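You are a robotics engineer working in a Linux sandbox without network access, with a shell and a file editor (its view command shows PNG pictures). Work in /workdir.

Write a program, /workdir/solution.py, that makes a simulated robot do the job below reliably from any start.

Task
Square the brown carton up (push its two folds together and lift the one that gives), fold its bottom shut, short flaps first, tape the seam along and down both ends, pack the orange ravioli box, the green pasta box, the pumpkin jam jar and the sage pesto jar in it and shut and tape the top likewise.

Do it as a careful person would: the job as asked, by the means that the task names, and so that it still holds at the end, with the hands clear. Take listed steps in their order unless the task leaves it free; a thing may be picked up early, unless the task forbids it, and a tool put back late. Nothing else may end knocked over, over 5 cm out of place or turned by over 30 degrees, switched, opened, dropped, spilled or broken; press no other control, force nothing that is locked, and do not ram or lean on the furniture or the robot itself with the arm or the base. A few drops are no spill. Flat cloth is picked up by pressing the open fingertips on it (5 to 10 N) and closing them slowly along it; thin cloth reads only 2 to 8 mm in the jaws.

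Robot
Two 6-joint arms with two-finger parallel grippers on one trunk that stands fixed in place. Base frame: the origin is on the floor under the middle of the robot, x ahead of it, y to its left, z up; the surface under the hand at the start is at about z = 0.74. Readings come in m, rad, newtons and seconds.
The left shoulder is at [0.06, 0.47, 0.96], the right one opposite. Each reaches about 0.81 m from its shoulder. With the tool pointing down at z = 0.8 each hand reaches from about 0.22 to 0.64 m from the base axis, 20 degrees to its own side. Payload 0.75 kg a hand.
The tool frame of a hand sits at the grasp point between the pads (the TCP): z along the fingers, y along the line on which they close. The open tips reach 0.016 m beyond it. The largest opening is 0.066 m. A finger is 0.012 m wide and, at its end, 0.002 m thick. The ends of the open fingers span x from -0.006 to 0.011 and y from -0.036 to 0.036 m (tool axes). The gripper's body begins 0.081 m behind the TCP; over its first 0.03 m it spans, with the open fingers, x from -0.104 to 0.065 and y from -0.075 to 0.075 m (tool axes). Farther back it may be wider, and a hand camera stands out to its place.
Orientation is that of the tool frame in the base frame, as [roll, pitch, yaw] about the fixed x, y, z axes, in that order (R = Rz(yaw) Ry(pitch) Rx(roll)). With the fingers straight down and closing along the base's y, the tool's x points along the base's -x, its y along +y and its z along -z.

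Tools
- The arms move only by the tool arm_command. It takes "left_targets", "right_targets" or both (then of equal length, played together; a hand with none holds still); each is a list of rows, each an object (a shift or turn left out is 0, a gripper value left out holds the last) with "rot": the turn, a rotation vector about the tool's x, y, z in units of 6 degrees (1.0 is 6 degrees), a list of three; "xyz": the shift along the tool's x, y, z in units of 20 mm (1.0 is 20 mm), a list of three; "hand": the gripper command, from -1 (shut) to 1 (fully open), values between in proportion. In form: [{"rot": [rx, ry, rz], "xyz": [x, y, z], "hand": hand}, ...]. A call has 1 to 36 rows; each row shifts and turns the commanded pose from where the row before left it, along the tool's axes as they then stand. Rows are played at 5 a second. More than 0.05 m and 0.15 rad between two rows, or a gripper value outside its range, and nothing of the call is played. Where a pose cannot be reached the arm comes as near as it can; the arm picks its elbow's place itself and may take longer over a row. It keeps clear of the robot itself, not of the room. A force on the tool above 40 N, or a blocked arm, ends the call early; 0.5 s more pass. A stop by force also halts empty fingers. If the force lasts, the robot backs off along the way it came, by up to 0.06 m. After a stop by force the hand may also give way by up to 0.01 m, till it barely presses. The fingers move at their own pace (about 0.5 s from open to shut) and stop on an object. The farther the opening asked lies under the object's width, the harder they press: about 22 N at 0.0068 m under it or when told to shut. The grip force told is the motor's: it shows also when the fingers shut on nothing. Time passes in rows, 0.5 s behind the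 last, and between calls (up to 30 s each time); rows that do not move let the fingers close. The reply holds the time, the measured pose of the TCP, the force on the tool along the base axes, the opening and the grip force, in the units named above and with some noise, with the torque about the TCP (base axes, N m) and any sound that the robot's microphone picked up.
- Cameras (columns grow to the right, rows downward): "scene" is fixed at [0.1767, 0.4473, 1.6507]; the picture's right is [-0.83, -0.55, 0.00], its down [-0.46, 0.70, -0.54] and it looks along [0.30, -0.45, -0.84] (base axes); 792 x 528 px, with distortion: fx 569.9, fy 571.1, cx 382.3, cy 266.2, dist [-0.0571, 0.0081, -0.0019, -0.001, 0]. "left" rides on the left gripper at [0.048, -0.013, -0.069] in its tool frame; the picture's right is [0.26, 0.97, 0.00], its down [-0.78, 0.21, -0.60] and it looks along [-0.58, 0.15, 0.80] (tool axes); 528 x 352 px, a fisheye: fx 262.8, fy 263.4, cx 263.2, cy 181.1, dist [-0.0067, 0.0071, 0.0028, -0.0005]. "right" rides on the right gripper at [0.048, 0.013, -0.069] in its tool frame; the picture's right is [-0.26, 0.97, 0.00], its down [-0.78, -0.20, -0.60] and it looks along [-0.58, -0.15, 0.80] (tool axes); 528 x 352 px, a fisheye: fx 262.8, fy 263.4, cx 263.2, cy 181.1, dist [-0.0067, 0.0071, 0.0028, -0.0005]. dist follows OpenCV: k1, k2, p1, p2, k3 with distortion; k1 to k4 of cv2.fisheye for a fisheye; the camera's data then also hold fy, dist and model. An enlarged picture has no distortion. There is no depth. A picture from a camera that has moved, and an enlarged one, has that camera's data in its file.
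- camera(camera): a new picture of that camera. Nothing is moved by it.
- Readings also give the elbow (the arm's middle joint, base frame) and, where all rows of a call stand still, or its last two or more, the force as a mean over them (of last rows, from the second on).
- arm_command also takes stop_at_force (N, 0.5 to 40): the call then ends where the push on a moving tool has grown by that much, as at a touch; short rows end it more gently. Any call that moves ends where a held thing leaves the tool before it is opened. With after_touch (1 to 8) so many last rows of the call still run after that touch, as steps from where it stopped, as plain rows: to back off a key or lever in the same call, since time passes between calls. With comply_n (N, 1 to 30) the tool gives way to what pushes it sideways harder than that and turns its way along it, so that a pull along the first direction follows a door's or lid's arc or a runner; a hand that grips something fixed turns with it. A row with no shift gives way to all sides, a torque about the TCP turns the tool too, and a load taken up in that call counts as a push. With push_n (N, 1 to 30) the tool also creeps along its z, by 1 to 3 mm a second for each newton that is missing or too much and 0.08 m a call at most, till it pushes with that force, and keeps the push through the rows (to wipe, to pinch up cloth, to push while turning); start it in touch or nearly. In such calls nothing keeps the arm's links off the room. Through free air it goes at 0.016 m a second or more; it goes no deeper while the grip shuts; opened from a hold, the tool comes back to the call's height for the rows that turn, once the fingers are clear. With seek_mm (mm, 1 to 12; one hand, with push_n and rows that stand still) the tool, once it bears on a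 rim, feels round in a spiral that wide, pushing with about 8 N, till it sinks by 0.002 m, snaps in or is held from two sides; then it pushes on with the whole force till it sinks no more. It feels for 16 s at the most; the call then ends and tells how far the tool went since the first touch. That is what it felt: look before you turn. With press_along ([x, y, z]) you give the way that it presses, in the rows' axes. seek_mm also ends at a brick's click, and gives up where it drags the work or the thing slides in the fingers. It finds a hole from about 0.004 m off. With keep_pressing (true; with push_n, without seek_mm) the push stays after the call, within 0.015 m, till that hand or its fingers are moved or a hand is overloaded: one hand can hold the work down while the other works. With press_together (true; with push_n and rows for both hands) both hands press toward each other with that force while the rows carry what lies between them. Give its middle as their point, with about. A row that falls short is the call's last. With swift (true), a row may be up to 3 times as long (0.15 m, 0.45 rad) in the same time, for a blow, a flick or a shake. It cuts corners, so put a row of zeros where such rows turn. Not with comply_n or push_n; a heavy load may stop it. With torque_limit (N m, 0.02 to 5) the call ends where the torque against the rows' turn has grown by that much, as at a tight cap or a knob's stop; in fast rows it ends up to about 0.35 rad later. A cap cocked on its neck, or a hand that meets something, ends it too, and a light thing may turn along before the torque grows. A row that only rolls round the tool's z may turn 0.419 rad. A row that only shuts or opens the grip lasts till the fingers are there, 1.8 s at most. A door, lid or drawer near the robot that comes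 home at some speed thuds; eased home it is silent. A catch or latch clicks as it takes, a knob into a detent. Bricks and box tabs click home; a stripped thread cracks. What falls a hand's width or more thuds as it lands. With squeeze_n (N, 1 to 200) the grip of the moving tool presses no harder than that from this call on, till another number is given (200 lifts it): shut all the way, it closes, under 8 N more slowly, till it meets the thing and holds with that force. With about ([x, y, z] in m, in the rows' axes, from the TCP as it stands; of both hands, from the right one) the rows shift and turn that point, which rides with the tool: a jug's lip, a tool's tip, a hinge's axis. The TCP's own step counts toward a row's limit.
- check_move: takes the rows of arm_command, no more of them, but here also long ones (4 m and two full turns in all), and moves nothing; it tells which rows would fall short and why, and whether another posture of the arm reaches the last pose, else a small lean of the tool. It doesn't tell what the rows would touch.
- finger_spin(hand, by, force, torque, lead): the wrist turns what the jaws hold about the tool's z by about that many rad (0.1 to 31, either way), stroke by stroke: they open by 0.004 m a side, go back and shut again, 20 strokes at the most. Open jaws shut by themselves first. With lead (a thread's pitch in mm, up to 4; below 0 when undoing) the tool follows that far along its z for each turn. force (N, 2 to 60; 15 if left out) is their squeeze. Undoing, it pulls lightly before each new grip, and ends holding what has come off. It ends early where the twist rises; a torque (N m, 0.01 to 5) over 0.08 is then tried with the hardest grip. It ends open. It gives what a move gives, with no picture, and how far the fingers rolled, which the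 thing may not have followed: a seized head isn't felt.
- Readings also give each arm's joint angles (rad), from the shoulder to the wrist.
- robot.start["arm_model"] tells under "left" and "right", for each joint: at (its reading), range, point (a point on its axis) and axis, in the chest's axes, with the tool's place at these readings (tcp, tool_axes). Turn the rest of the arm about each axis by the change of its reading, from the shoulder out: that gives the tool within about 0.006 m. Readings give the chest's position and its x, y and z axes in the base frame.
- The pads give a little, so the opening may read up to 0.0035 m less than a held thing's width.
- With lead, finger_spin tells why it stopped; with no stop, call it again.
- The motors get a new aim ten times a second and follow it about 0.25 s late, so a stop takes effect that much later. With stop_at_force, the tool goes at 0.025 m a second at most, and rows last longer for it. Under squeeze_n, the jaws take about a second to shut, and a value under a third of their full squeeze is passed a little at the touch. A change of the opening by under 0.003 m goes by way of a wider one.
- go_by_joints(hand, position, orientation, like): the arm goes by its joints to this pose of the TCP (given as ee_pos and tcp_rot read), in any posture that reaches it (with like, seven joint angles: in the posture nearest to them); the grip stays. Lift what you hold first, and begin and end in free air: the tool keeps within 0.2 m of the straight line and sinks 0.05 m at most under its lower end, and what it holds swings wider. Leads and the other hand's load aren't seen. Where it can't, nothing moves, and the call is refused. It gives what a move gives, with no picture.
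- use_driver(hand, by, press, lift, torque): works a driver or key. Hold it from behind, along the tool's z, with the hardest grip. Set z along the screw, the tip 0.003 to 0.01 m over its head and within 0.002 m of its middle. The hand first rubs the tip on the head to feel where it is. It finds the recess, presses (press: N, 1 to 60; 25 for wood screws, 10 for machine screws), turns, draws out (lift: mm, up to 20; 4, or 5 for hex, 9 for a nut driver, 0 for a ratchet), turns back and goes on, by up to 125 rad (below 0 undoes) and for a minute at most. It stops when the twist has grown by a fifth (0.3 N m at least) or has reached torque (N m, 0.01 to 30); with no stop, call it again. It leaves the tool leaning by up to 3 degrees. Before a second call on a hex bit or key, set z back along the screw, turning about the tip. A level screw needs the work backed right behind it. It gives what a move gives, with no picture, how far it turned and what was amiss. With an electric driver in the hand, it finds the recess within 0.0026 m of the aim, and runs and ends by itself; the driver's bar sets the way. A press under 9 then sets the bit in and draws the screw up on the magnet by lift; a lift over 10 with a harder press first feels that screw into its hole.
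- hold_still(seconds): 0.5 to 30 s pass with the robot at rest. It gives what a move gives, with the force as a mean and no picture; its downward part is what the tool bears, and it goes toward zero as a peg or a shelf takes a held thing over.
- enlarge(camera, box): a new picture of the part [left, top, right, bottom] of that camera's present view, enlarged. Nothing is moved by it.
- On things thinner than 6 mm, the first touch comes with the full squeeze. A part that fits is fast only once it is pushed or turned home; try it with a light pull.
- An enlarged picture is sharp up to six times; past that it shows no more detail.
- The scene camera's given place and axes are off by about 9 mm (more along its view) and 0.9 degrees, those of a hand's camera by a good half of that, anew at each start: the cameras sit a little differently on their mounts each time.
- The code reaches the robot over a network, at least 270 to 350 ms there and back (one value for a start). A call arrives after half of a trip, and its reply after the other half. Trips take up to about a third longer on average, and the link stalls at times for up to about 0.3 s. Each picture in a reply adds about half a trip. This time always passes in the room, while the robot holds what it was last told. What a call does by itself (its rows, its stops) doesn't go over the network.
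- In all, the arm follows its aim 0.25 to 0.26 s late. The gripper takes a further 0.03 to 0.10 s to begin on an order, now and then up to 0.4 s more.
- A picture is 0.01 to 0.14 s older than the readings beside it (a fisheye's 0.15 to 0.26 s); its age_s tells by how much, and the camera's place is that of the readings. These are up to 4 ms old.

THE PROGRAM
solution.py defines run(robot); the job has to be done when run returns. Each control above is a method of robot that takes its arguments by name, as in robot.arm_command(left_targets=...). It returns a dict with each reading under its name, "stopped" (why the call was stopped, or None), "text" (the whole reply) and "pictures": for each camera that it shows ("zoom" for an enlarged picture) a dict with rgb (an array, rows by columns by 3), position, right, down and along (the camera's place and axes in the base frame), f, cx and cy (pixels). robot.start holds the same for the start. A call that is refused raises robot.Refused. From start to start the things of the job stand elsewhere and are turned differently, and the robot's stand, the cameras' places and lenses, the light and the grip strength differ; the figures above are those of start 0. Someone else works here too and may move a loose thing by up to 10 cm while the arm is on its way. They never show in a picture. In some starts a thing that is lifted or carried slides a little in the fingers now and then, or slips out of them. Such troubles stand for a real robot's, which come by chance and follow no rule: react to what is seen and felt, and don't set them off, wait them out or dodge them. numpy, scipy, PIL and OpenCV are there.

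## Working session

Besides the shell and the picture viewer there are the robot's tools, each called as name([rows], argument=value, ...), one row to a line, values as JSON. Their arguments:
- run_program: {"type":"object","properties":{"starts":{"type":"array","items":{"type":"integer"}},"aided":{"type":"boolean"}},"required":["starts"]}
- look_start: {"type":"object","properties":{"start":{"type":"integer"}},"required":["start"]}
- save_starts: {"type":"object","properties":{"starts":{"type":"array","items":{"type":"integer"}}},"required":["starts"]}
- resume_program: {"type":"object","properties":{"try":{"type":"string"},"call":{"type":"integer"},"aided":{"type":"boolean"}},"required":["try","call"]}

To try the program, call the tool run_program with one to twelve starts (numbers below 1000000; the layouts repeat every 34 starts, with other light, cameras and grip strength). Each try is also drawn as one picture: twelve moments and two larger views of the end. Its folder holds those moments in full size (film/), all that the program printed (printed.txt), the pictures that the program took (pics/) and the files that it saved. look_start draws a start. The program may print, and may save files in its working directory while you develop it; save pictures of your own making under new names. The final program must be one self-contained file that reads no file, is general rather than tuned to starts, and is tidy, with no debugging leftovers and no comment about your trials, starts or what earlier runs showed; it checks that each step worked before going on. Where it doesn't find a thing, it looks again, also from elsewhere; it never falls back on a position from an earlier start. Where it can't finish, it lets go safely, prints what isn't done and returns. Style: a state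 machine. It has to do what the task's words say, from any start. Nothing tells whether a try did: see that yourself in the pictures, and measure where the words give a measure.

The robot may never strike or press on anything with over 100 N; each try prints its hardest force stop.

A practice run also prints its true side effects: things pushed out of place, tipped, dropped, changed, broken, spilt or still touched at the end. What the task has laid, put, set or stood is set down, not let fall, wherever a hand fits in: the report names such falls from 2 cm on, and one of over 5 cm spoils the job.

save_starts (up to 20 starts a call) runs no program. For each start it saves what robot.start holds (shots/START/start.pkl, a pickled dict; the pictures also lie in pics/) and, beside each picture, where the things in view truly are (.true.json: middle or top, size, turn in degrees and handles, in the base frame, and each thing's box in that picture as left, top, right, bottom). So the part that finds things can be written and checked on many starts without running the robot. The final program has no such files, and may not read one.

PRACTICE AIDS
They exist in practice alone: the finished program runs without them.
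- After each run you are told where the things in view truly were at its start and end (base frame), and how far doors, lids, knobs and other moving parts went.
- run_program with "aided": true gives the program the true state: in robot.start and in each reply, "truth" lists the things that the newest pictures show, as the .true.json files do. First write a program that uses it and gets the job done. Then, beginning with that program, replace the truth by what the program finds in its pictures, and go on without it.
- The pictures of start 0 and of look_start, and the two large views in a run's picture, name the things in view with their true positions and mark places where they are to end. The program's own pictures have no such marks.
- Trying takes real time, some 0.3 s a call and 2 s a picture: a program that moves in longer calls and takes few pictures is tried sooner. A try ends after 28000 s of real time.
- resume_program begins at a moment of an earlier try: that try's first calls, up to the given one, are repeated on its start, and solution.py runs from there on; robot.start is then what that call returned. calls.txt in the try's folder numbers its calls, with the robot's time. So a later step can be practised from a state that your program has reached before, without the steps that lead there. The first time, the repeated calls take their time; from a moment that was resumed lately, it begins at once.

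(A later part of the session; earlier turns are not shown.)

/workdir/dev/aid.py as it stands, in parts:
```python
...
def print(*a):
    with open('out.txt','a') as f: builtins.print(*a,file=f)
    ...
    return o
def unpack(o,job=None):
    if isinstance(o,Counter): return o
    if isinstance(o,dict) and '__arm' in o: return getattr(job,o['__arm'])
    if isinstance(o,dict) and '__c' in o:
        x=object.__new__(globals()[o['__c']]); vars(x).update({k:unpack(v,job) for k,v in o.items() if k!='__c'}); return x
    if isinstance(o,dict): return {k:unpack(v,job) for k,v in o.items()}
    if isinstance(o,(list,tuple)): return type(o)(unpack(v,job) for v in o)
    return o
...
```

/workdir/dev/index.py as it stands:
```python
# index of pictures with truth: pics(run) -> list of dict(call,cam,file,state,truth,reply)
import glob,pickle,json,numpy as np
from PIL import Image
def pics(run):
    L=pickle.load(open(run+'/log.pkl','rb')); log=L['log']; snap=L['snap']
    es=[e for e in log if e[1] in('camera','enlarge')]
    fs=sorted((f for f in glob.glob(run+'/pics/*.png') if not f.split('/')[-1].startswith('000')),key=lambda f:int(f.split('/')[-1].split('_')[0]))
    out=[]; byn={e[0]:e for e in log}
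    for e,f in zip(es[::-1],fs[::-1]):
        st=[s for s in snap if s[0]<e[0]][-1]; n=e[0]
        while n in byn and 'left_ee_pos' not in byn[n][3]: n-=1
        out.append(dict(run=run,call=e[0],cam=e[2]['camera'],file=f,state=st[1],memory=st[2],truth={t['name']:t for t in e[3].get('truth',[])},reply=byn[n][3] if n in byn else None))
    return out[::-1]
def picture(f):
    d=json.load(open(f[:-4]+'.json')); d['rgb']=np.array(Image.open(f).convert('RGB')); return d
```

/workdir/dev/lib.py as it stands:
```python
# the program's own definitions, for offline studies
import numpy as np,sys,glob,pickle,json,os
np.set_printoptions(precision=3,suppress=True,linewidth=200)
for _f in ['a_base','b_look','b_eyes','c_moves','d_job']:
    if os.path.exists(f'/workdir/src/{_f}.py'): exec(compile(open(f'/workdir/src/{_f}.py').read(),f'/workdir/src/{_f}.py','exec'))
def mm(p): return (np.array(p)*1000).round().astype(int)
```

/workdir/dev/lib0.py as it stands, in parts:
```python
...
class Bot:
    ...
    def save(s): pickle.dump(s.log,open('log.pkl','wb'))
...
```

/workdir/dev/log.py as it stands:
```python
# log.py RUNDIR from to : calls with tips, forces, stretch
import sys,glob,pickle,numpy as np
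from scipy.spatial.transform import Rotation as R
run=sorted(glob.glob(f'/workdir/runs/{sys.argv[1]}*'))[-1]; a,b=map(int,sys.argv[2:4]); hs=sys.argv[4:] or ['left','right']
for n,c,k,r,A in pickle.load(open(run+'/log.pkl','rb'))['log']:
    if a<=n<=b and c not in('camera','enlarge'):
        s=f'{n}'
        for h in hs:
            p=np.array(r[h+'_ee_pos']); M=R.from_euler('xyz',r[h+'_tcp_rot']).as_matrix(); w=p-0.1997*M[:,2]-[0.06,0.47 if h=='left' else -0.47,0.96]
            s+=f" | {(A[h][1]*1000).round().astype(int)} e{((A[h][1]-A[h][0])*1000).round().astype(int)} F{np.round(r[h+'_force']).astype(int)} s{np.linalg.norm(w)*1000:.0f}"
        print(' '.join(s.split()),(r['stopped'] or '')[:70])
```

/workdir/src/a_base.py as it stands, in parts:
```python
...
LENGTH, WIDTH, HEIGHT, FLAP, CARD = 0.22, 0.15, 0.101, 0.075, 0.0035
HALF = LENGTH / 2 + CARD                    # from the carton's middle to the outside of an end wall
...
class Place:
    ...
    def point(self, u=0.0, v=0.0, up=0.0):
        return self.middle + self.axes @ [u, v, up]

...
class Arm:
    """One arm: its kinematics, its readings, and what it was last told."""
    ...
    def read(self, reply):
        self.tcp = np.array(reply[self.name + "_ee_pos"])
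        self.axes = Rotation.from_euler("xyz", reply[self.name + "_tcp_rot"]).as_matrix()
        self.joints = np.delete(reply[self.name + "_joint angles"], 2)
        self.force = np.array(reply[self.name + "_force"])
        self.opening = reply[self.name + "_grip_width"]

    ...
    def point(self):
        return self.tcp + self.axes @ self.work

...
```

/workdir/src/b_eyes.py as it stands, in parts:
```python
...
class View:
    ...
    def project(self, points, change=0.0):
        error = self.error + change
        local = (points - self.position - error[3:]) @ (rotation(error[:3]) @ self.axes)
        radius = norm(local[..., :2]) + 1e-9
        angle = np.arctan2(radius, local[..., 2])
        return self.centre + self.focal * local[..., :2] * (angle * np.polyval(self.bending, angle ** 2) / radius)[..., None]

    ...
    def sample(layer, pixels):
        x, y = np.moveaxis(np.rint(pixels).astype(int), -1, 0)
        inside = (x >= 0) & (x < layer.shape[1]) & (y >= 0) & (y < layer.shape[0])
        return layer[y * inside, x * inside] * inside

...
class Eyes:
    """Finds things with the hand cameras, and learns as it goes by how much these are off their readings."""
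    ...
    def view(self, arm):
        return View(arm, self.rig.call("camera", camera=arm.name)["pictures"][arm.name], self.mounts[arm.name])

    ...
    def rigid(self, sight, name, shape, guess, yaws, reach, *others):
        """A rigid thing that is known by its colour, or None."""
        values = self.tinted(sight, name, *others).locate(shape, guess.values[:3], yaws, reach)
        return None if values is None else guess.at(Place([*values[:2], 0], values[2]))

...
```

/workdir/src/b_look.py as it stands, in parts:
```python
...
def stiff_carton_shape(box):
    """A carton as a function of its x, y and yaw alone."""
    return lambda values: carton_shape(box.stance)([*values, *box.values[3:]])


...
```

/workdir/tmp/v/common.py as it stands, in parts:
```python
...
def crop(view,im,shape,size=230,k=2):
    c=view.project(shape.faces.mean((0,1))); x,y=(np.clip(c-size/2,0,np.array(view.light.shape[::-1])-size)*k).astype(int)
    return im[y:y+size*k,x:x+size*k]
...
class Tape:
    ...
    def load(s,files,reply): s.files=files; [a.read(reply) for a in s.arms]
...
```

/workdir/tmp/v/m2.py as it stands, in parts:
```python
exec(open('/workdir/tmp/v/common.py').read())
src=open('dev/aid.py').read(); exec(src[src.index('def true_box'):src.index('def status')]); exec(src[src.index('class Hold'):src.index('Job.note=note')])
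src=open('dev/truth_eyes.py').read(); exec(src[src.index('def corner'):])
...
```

```bash
cd /workdir && ./o 061_start50 "line_up > fold_short" 60 120 | grep -v "^.[0-9]*. \(fold\|held\)" | cut -c1-110; ./o 061_start42 "gun up" 48 100 | grep -v lead
```

```text
--- runs/061_start50
== line_up > fold_short_flap [134] 332s 677r
[144] bent
 [150] carton O [399 -207] 45 91 [0 0 0 75] err [-7 3 -1] 0 0 [0 0 0 0]
[160] bent
 [166] carton O [385 -199] 44 87 [0 -1 76 75] err [-7 2 -1] 0 0 [0 0 -1 0]
[173] clamped 62 [-8 -5 3] [-26 -24 3] lbf=81 lw=88 rbf=80 | [393 -198 866] 45 t90
fold_far_flap: a long flap jams
== recover > review [191] 438s 851r
 [194] carton O [387 -192] 51 90 [0 2 76 75] err [-6 4 -1] 0 0 [0 1 0 0]
== review > line_up [194] 442s 861r
 [204] carton O [392 -175] 39 90 [0 1 76 75] err [-6 2 -1] 0 0 [-1 0 -1 -1]
== line_up > fold_short_flap [204] 462s 891r
[211] clamped 61 [1 2 9] [-27 -21 4] lbf=76 rbf=75 | [398 -173 866] 40 t90
fold_far_flap: a long flap jams
== recover > review [231] 499s 963r
 [234] carton O [406 -202] 62 89 [1 11 76 78] err [-8 4 -1] 0 0 [0 0 0 0]
== review > line_up [234] 503s 972r
 [244] carton O [397 -178] 38 90 [1 11 76 78] err [-7 2 -1] 0 0 [-1 0 0 0]
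== line_up > fold_short_flap [244] 524s 1004r
[249] clamped 60 [-3 -2 6] [-26 -21 1] bbf=11 lbf=76 rbf=78 | [404 -177 866] 39 t90
[270] far [-6 -1 12] fbf=2 lbf=95 lw=92 rbf=99 | [397 -170 867] 44 t89
 [274] carton O [383 -176] 45 90 [1 88 90 90] err [-12 5 -3] 1 -1 [-1 -3 0 0]
[285] near [2 0 9]
[290] above bbf=53 btf=-2 ftf=5 lw=92 | [410 -164 866] 54 t90
--- runs/061_start42
[241] gun up 22
== fetch_gun > tape_start [241] 524s 1031r
 [247] roller [6 -145 28] err [-10 7 -9]
[265] [-126, -42, -55] 1 -12 0 roller [11 -127 -36] rake -57 tw 173,93 slip [-19 2 0] F[8 -12 -7] [3
[272] [-126, -25, -55] 1 -9 0 roller [9 -126 -20] rake -56 tw 173,93 slip [-19 2 -1] F[8 -15 -6] [39
[281] [-126, -9, -55] 1 -15 0 roller [9 -125 -4] rake -56 tw 173,93 slip [-18 3 -2] F[8 -16 -4] [396
 [286] roller [7 -99 40] err [9 -16 2]
[295] [-94, 12, 18] 1 -1 0 roller [-8 -78 18] rake 13 tw 17,97 slip [-8 14 -4] F[8 1 5] [396 -146 86
[300] [-68, 12, 18] 1 8 0 roller [-9 -48 16] rake 13 tw 19,97 slip [-9 17 -4] F[4 2 6] [396 -146 870
 [305] roller [-15 -42 23] err [0 -18 5]
[312] [-42, 12, 18] 1 4 0 roller [1 -22 14] rake 13 tw 18,97 slip [-6 19 -7] F[5 2 9] [396 -146 870]
[319] [-16, 12, 18] 1 4 0 roller [0 4 13] rake 13 tw 19,97 slip [-4 19 -8] F[7 4 8] [396 -146 870] 3
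 [322] roller [6 -16 28] err [12 -20 3]
== tape_start > hold_beside [323] 629s 1269r
== hold_beside > tape_end [331] 644s 1293r
[342] miss -14 0 roller [-19 41 14] rake 12 tw 18,96 slip [-1 19 -10] F[6 4 15] [406 -150 866] 36 t9
[343] [12, 12, 18] 0 0 0 roller [-19 41 14] rake 12 tw 18,96 slip [-1 19 -10] F[6 4 15] [406 -150 86
[353] miss -8 0 roller [-21 70 14] rake 12 tw 19,97 slip [0 21 -11] F[5 3 14] [406 -150 866] 36 t90
[354] [40, 12, 18] 0 0 0 roller [-21 70 14] rake 12 tw 19,97 slip [0 21 -11] F[5 3 14] [406 -150 866
 ! 356 ['heard: snap'] 
[363] miss -5 0 roller [-21 97 14] rake 12 tw 18,97 slip [2 21 -12] F[7 4 12] [406 -150 866] 36 t90
[364] [68, 12, 18] 0SNAP 0 0 roller [-21 97 14] rake 12 tw 18,97 slip [2 21 -12] F[7 4 12] [406 -150
[382] miss -32 1 roller [-24 127 -12] rake 10 tw 17,96 slip [5 26 -16] F[-2 2 6] [406 -150 866] 36 t
[383] [92, 12, 18] 0SNAP 0 0 roller [-24 127 -12] rake 10 tw 17,96 slip [5 26 -16] F[-2 2 6] [406 -1
[402] miss -32 0 roller [-20 146 -23] rake 11 tw 28,100 slip [2 25 -12] F[0 2 1] [406 -150 866] 36 t
[403] [112, 12, 18] 0SNAP 0 0 roller [-20 147 -23] rake 10 tw 28,100 slip [3 26 -12] F[0 2 1] [406 -
[428] [126, -4, 68] 1SNAP -25 0 roller [-11 133 -31] rake 59 tw 15,94 slip [-1 28 -7] F[6 18 -5] [40
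[436] [126, -21, 68] 1SNAP -28 0 roller [-13 133 -53] rake 57 tw 14,95 slip [0 36 -9] F[7 18 -6] [40
[449] miss -46 1 roller [-27 128 -81] rake 54 tw 10,100 slip [7 50 -22] F[8 18 -6] [406 -152 866] 36
[450] [126, -38, 68] 0SNAP 0 0 roller [-27 128 -81] rake 54 tw 10,100 slip [7 50 -22] F[8 18 -6] [40
== tape_end > cut [451] 791s 1627r
 ! 452 ['heard: snap'] 
[452] cut
== cut > return_gun [452] 795s 1635r
[456] over
[460] nose
[461] laid
 [466] gun_in [538 -538] 7 err [-1 0 0] 5 t0
== return_gun > review [466] 826s 1686r
== review > straighten_gun [466] 826s 1686r
 [469] gun_in [546 -528] 4 err [7 10 0] 2 t0
 [472] gun_in [536 -532] 7 err [-3 6 0] 5 t0
 [474] gun_in [534 -532] 8 err [-5 6 0] 6 t0
 [484] gun_in [533 -538] -10 err [-3 7 0] 5 t0
```

```bash
cd /workdir && ./o 061_start50 "^.173. clamped" 14 150 | cut -c1-140; python3 dev/log.py 061_start50 177 186 left;  python3 dev/log.py 061_start50 217 226 left; ./o 061_start50 "near .2 0 9" 100 120 | grep -v "^.[0-9]*. \(fold\|held\)" | head -24; grep -h "^ *\[.*carton O" runs/061_start4[12679]/out.txt | awk '{print $1,$4,$5,$6,$7}' | head -0; python3 - <<'E'
import pickle,glob
for d in sorted(glob.glob('runs/061*')):
    s=pickle.load(open(d+'/log.pkl','rb'))['snap']; m=pickle.loads(s[1][2])['job']
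    print(d[-2:],m['spot']['middle'][:2].round(3),round(m['spot']['yaw']),round(m['edge'],3),m['board']['middle'][:2].round(2),round(m['board']['yaw']),m['gun']['middle'][:2].round(2),round(m['gun']['yaw']))
E
```

```text
--- runs/061_start50
[173] clamped 62 [-8 -5 3] [-26 -24 3] lbf=81 lw=88 rbf=80 | [393 -198 866] 45 t90
[175] held 61 [0 0 8] [-24 -23 -1] lbf=84 lw=88 rbf=83 | [394 -196 866] 45 t90
[177] held 60 [1 0 6] [-24 -23 -10] lw=88 | [395 -196 866] 45 t90
[179] held 62 [1 1 4] [-24 -23 -19] lbf=97 rbf=97 | [390 -194 866] 50 t90
[181] held 62 [2 2 10] [-24 -24 -22] lbf=100 rbf=99 | [390 -194 866] 50 t90
[184] fold [-6 7 -4] [1 1 10] lbf=100 rbf=99 | [390 -194 866] 50 t90
[186] fold [-6 18 -2] [0 -0 10] bbf=8 lbf=100 rbf=99 | [390 -194 867] 50 t90
fold_far_flap: a long flap jams
== fold_far_flap > recover [186] 427s 835r
== recover > review [191] 438s 851r
 [194] carton O [387 -192] 51 90 [0 2 76 75] err [-6 4 -1] 0 0 [0 1 0 0]
== review > line_up [194] 442s 861r
 [204] carton O [392 -175] 39 90 [0 1 76 75] err [-6 2 -1] 0 0 [-1 0 -1 -1]
== line_up > fold_short_flap [204] 462s 891r
178 | [445 -58 962] e[ 0 -1 -1] F[ 4 -5 -1] s558 
180 | [445 -58 963] e[ 0 -1 0] F[ 3 -6 -1] s558 
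182 | [444 -59 964] e[ 0 -1 0] F[ 1 0 -3] s558 
183 | [429 -74 985] e[-3 -3 14] F[-6 7 -4] s565 
185 | [416 -86 988] e[ 4 3 19] F[-6 18 -2] s568 
218 | [462 -40 957] e[-1 0 -7] F[ 6 -7 -1] s553 
220 | [461 -41 961] e[-1 -1 -3] F[ 11 -14 2] s553 
221 | [447 -53 972] e[-2 0 0] F[ 2 -2 -4] s555 
223 | [435 -64 978] e[6 4 9] F[-1 9 -4] s558 
225 | [420 -77 976] e[ 6 3 19] F[5 1 7] s556 
--- runs/061_start50
[285] near [2 0 9]
[290] above bbf=53 btf=-2 ftf=5 lw=92 | [410 -164 866] 54 t90
 [298] carton O [395 -169] 55 91 [90 88 90 90] err [-10 6 -4] 1 -1 [0 -2 0 0]
== hold_flaps > fetch_gun [298] 597s 1140r
 [300] gun_in [540 -518] -27
 [303] gun_in [559 -516] -32 err [8 -3 0] -6 t0
 [305] gun_in [552 -513] -32 err [1 0 0] -6 t0
 ! 306 [] row 4 (right hand):  45 N (the reading
 ! 308 [] row 2 (right hand):  52 N (the reading
 ! 309 [] row 4 (right hand):  43 N (the reading
fetch_gun: something is in a hand's way
== fetch_gun > recover [309] 618s 1183r
== recover > review [314] 631s 1203r
 [317] carton O [401 -161] 51 90 [52 52 86 86] err [-6 3 -1] 0 0 [0 0 -2 -1]
== review > line_up [317] 635s 1212r
[320] clamped -1
[323] slid
 [328] carton O [397 -165] 41 90 [52 52 86 86] err [-6 2 -1] 0 0 [-1 -1 -1 -1]
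== line_up > fold_short_flap [328] 656s 1246r
[347] far [0 4 10] bbf=52 fbf=52 lbf=87 rbf=87 | [390 -170 866] 60 t90
 [349] carton O [384 -173] 60 91 [53 52 80 81] err [-5 4 -1] 0 1 [1 0 -7 -6]
fold_far_flap: the far flap is not shut
== recover > review [354] 692s 1307r
38 [ 0.385 -0.165] 39 0.296 [0.57 0.23] -78 [ 0.43 -0.45] -16
40 [ 0.355 -0.15 ] 43 0.225 [0.44 0.21] -48 [ 0.45 -0.53] 25
41 [ 0.355 -0.15 ] 43 0.272 [0.46 0.23] 77 [ 0.44 -0.44] 1
42 [ 0.395 -0.17 ] 38 0.31 [0.58 0.18] 15 [ 0.54 -0.53] -12
44 [ 0.355 -0.155] 43 0.153 [0.39 0.15] -25 [ 0.41 -0.57] -8
46 [ 0.355 -0.15 ] 43 0.188 [0.42 0.22] 81 [ 0.42 -0.5 ] 25
47 [ 0.355 -0.15 ] 43 0.266 [0.45 0.26] -35 [ 0.46 -0.46] -3
49 [ 0.395 -0.17 ] 38 0.31 [0.4 0.3] -16 [ 0.45 -0.4 ] 2
50 [ 0.395 -0.17 ] 38 0.31 [0.49 0.2 ] -4 [ 0.55 -0.52] -27
51 [ 0.395 -0.17 ] 38 0.31 [0.57 0.19] -104 [ 0.41 -0.45] 0
52 [ 0.395 -0.17 ] 38 0.31 [0.57 0.23] -76 [ 0.49 -0.44] -13
53 [ 0.355 -0.15 ] 43 0.249 [0.49 0.1 ] 12 [ 0.41 -0.6 ] 8
```

```bash
cd /workdir && grep -h " bare " runs/061*/out.txt | tr -s ' ' | sed 's/\[ /[/g' | cut -c1-170; grep -n " bare " runs/061_start4[1269]/out.txt | awk '{print $1,$2}' | tr '\n' ' '; cat tmp/v/common.py | head -40
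```

```text
 [389] bare [-146 -128] [17 15 15 63 64 65 65 65 76 75 71 71 65 53 83 92 88]
 [613] bare [-146 -128] [10 12 11 63 64 64 63 63 75 74 76 73 70 58 87 86 88]
 [734] bare [-146 -128] [14 13 13 62 62 63 63 63 76 74 77 75 71 61 85 89 88]
 [860] bare [-146 -128] [12 14 12 64 64 64 65 64 76 75 74 74 69 59 84 87 88]
 [491] bare [-146 -128 20 40 60 80 100 128] [19 13 14 62 61 58 55 50 52 -1 0 0 -1 0 -2 79 81]
 [690] bare [-146] [20 13 18 64 62 60 57 52 55 26 76 75 72 65 83 81 83]
 [391] bare [-146 -128] [9 4 7 62 64 64 63 60 79 78 77 76 71 59 64 57 56]
 [489] bare [-146 -128] [11 5 9 64 65 66 65 63 78 77 76 75 68 58 61 57 54]
 [592] bare [-146 -128] [11 5 9 65 65 66 65 63 78 77 76 74 68 61 61 54 54]
 [688] bare [-146 -128] [11 6 6 65 67 67 66 64 78 77 76 74 70 60 61 59 55]
 [472] bare [-146 -128] [5 6 5 64 65 67 66 64 74 74 73 71 64 43 78 79 1]
 [602] bare [-146 -128] [6 6 6 65 67 67 67 67 74 72 71 71 62 45 77 74 2]
 [720] bare [-146 -128] [6 7 7 67 67 68 70 70 73 71 70 69 60 45 78 79 3]
 [836] bare [-146 -128] [7 6 7 67 68 69 70 71 74 72 71 70 61 45 79 77 3]
 [534] bare [-128] [24 19 17 64 67 68 68 66 76 75 76 77 71 56 79 75 2]
 [638] bare [] [23 21 18 64 66 68 67 66 76 76 76 76 70 53 73 73 4]
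runs/061_start41/out.txt:123: [389] runs/061_start41/out.txt:175: [613] runs/061_start41/out.txt:216: [734] runs/061_start41/out.txt:259: [860] runs/061_start42/out.txt:133: [491] runs/061_start42/out.txt:185: [690] runs/061_start46/out.txt:116: [391] runs/061_start46/out.txt:152: [489] runs/061_start46/out.txt:188: [592] runs/061_start46/out.txt:224: [688] runs/061_start49/out.txt:179: [534] runs/061_start49/out.txt:219: [638] import os; os.chdir('/workdir'); os.environ['OMP_NUM_THREADS']='1'; os.environ['OPENBLAS_NUM_THREADS']='1'
exec(open('dev/lib.py').read()); exec(open('dev/index.py').read())
import time; cv2.setNumThreads(1)
from multiprocessing import Pool
LOOKS=[o for o in pickle.load(open('tmp/v/looks.pkl','rb')) if not(o['call']==7 and o['state']=='survey')]
def draw(view,shape,col=(0,255,0),k=2,im=None):
    if im is None: im=cv2.resize(view.rgb,None,fx=k,fy=k,interpolation=cv2.INTER_CUBIC)
    for p in view.trace(shape)[1]: cv2.circle(im,tuple(np.rint((p+0.5)*k-0.5).astype(int).tolist()),1,col,-1)
    return im
def crop(view,im,shape,size=230,k=2):
    c=view.project(shape.faces.mean((0,1))); x,y=(np.clip(c-size/2,0,np.array(view.light.shape[::-1])-size)*k).astype(int)
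    return im[y:y+size*k,x:x+size*k]
def sheet(ims,cols,labels=None,f='tmp/a.png'):
    h,w=ims[0].shape[:2]; W=np.zeros((h*((len(ims)+cols-1)//cols),w*cols,3),np.uint8)
    for j,im in enumerate(ims):
        im=np.ascontiguousarray(im)
        if labels: cv2.putText(im,labels[j],(3,14),0,0.5,(0,255,255),1)
        W[j//cols*h:j//cols*h+im.shape[0],j%cols*w:j%cols*w+im.shape[1]]=im
    Image.fromarray(W).save(f)
_vi=View.__init__
def vi(s,arm,pic,*a): _vi(s,arm,pic,*a); s.rgb=pic['rgb']
View.__init__=vi
class Tape:
    """a rig that replays pictures"""
    def __init__(s): s.arms=s.left,s.right=Arm('left'),Arm('right')
    def load(s,files,reply): s.files=files; [a.read(reply) for a in s.arms]
    def call(s,c,camera): return {'pictures':{camera:picture(s.files[camera])}}
    def rise(s,*a): pass
    def enter(s,*a): pass
viewing=lambda *a:None
def ratios(sight,shape):
    out=[]
    for v in sight.views:
        f,l=v.support(shape); t=v.tint[v.cover(shape)&v.free]; out.append((f/max(l,1),t.mean() if t.size else 0,l))
    return np.min(out,0)
P=pickle.load(open('tmp/v/pics.pkl','rb')) if os.path.exists('tmp/v/pics.pkl') else None
def eyes_for(run,call=None):
    """eyes with mounts from the run's first pictures, and the calibration as it stood at a call"""
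    rig=Tape(); E=Eyes(rig)
    for a in rig.arms:
```

```bash
cd /workdir && python3 - <<'E'
import glob,pickle
from PIL import Image
ims=[]
for s,n in((46,391),(47,472),(41,389),(49,534)):
    run=f'runs/061_start{s}'
    calls=[e[0] for e in pickle.load(open(run+'/log.pkl','rb'))['log'] if e[1] in('camera','enlarge')]
    fs=sorted((f for f in glob.glob(run+'/pics/*.png') if not f.split('/')[-1].startswith('000')),key=lambda f:int(f.split('/')[-1].split('_')[0])); M=dict(zip(calls[::-1],fs[::-1]))
    ims.append(Image.open(M[n]).convert('RGB').crop((130,0,430,220)).resize((600,440),Image.LANCZOS))
W=Image.new('RGB',(1200,880))
for j,im in enumerate(ims): W.paste(im,((j%2)*600,(j//2)*440))
W.save('tmp/a.png')
E
```

```text
(no output)
```

View /workdir/tmp/a.png

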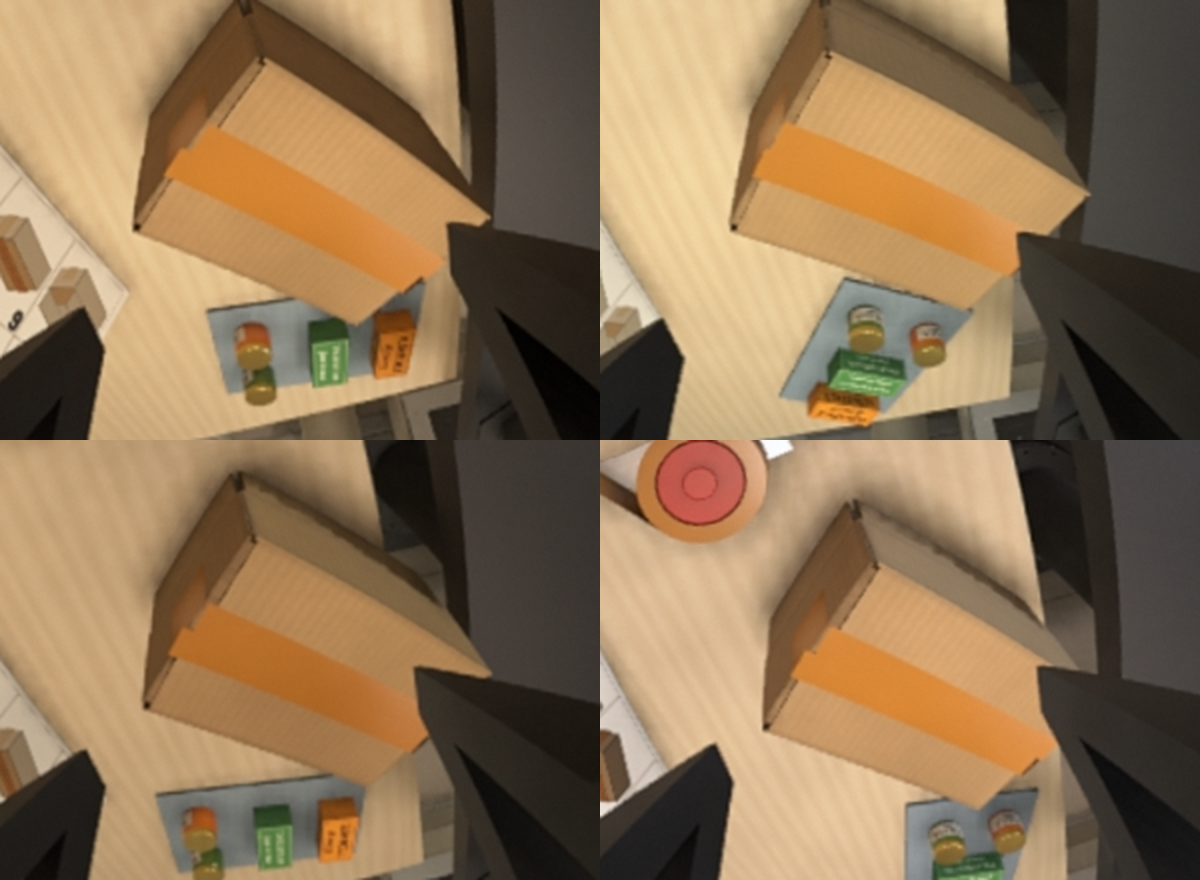

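```bash
cd /workdir && cat dev/lib.py dev/index.py && cat > tmp/bare.py <<'E'
import os; os.chdir('/workdir')
exec(open('dev/lib.py').read()); exec(open('dev/index.py').read())
import glob,pickle,json
from PIL import Image
src=open('dev/aid.py').read(); exec(src[src.index('def unpack'):src.index('def own')])
class Tape:
    def __init__(s): s.arms=s.left,s.right=Arm('left'),Arm('right')
    def call(s,c,camera): return {'pictures':{camera:picture(s.files[camera])}}
    def rise(s,*a): pass
    def enter(s,*a): pass
viewing=lambda *a:None
for run in sorted(glob.glob('runs/061_start4[12679]')):
    L=pickle.load(open(run+'/log.pkl','rb')); log={e[0]:e for e in L['log']}
    calls=[e[0] for e in L['log'] if e[1] in('camera','enlarge')]
    fs=sorted((f for f in glob.glob(run+'/pics/*.png') if not f.split('/')[-1].startswith('000')),key=lambda f:int(f.split('/')[-1].split('_')[0])); M=dict(zip(calls[::-1],fs[::-1]))
    for n,name,args,state in [l for l in L['looks'] if l[1]=='bare'][:2]:
        rig=Tape(); E=Eyes(rig); vars(E).update(unpack(state)); box=unpack(args)[0]
        cs=[c for c in calls if c>n][:2]; rig.files={log[c][2]['camera']:M[c] for c in cs}
        for a in rig.arms: a.read([log[k][3] for k in range(cs[0]+1) if k in log and 'left_ee_pos' in log[k][3]][-1])
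        sight=E.sight(rig.arms); seen=E.rigid(sight,'carton',stiff_carton_shape(box),box,[0],15) or box
        def w(view,layer,way,across):
            spots=[seen.point(side*u,np.clip(s,-HALF,HALF),HEIGHT/2+CARD-max(0,abs(s)-HALF)) for side in(1,-1) for u in across for s in(way-.004,way,way+.004)]
            return np.median(view.sample(layer,view.project(np.array(spots))))
        ways=[-HALF-.085,-HALF-.07,-HALF-.032,-HALF-.014,-.1,-.04,.02,.06,.1,HALF+.014,HALF+.032,HALF+.07,HALF+.085]
        out=[[round(100*(w(v,l,y,(.009,.013,.017))-w(v,l,y,(.036,.045,.054)))) for y in ways for v in[sight.views[int(y<0)]] for l in[getattr(v,k)]] for k in('warm','light')]
        print(run[-2:],*out)
E
python3 tmp/bare.py
```

```text
# the program's own definitions, for offline studies
import numpy as np,sys,glob,pickle,json,os
np.set_printoptions(precision=3,suppress=True,linewidth=200)
for _f in ['a_base','b_look','b_eyes','c_moves','d_job']:
    if os.path.exists(f'/workdir/src/{_f}.py'): exec(compile(open(f'/workdir/src/{_f}.py').read(),f'/workdir/src/{_f}.py','exec'))
def mm(p): return (np.array(p)*1000).round().astype(int)
# index of pictures with truth: pics(run) -> list of dict(call,cam,file,state,truth,reply)
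import glob,pickle,json,numpy as np
from PIL import Image
def pics(run):
    L=pickle.load(open(run+'/log.pkl','rb')); log=L['log']; snap=L['snap']
    es=[e for e in log if e[1] in('camera','enlarge')]
    fs=sorted((f for f in glob.glob(run+'/pics/*.png') if not f.split('/')[-1].startswith('000')),key=lambda f:int(f.split('/')[-1].split('_')[0]))
    out=[]; byn={e[0]:e for e in log}
    for e,f in zip(es[::-1],fs[::-1]):
        st=[s for s in snap if s[0]<e[0]][-1]; n=e[0]
        while n in byn and 'left_ee_pos' not in byn[n][3]: n-=1
        out.append(dict(run=run,call=e[0],cam=e[2]['camera'],file=f,state=st[1],memory=st[2],truth={t['name']:t for t in e[3].get('truth',[])},reply=byn[n][3] if n in byn else None))
    return out[::-1]
def picture(f):
    d=json.load(open(f[:-4]+'.json')); d['rgb']=np.array(Image.open(f).convert('RGB')); return d
41 [0, 4, 15, 15, 63, 65, 75, 71, 53, 83, 92, 7, -2] [1, 0, 13, 17, -21, -24, -28, -27, -16, -33, -34, 0, 2]
41 [0, 1, 12, 11, 63, 63, 74, 73, 59, 87, 86, 8, -1] [1, 1, 9, 16, -20, -22, -27, -27, -19, -32, -31, -3, -1]
42 [-1, 4, 13, 14, 62, 55, -1, 0, 0, -2, 79, 0, 0] [1, 0, 14, 16, -19, -18, 1, 2, 3, 4, -25, 0, 1]
42 [-1, 3, 13, 18, 64, 57, 26, 75, 65, 83, 81, 0, -1] [1, 0, 14, 14, -20, -18, -9, -26, -19, -26, -25, 0, 1]
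46 [0, 7, 4, 7, 62, 63, 78, 76, 59, 64, 57, 4, -1] [1, 0, 23, 24, -21, -21, -28, -27, -19, -15, -14, -1, 0]
46 [0, 5, 5, 9, 64, 65, 77, 75, 58, 63, 57, 5, 0] [1, 1, 21, 25, -22, -21, -27, -27, -18, -15, -14, -2, -1]
47 [1, 2, 6, 5, 64, 66, 74, 71, 43, 78, 79, -1, -1] [-1, -1, 10, 18, -22, -24, -27, -26, -10, -29, -28, -1, 0]
47 [0, 1, 6, 6, 65, 67, 72, 71, 45, 77, 74, 0, 1] [0, 1, 13, 20, -22, -25, -26, -26, -10, -29, -27, 0, 0]
49 [0, 4, 19, 17, 64, 68, 75, 77, 56, 79, 75, 0, 0] [2, 1, 10, 12, -21, -24, -27, -28, -16, -27, -26, -1, -1]
49 [-1, 3, 21, 18, 64, 67, 76, 76, 53, 73, 73, 0, 0] [1, 0, 7, 12, -21, -24, -27, -28, -15, -25, -26, 0, -1]
```

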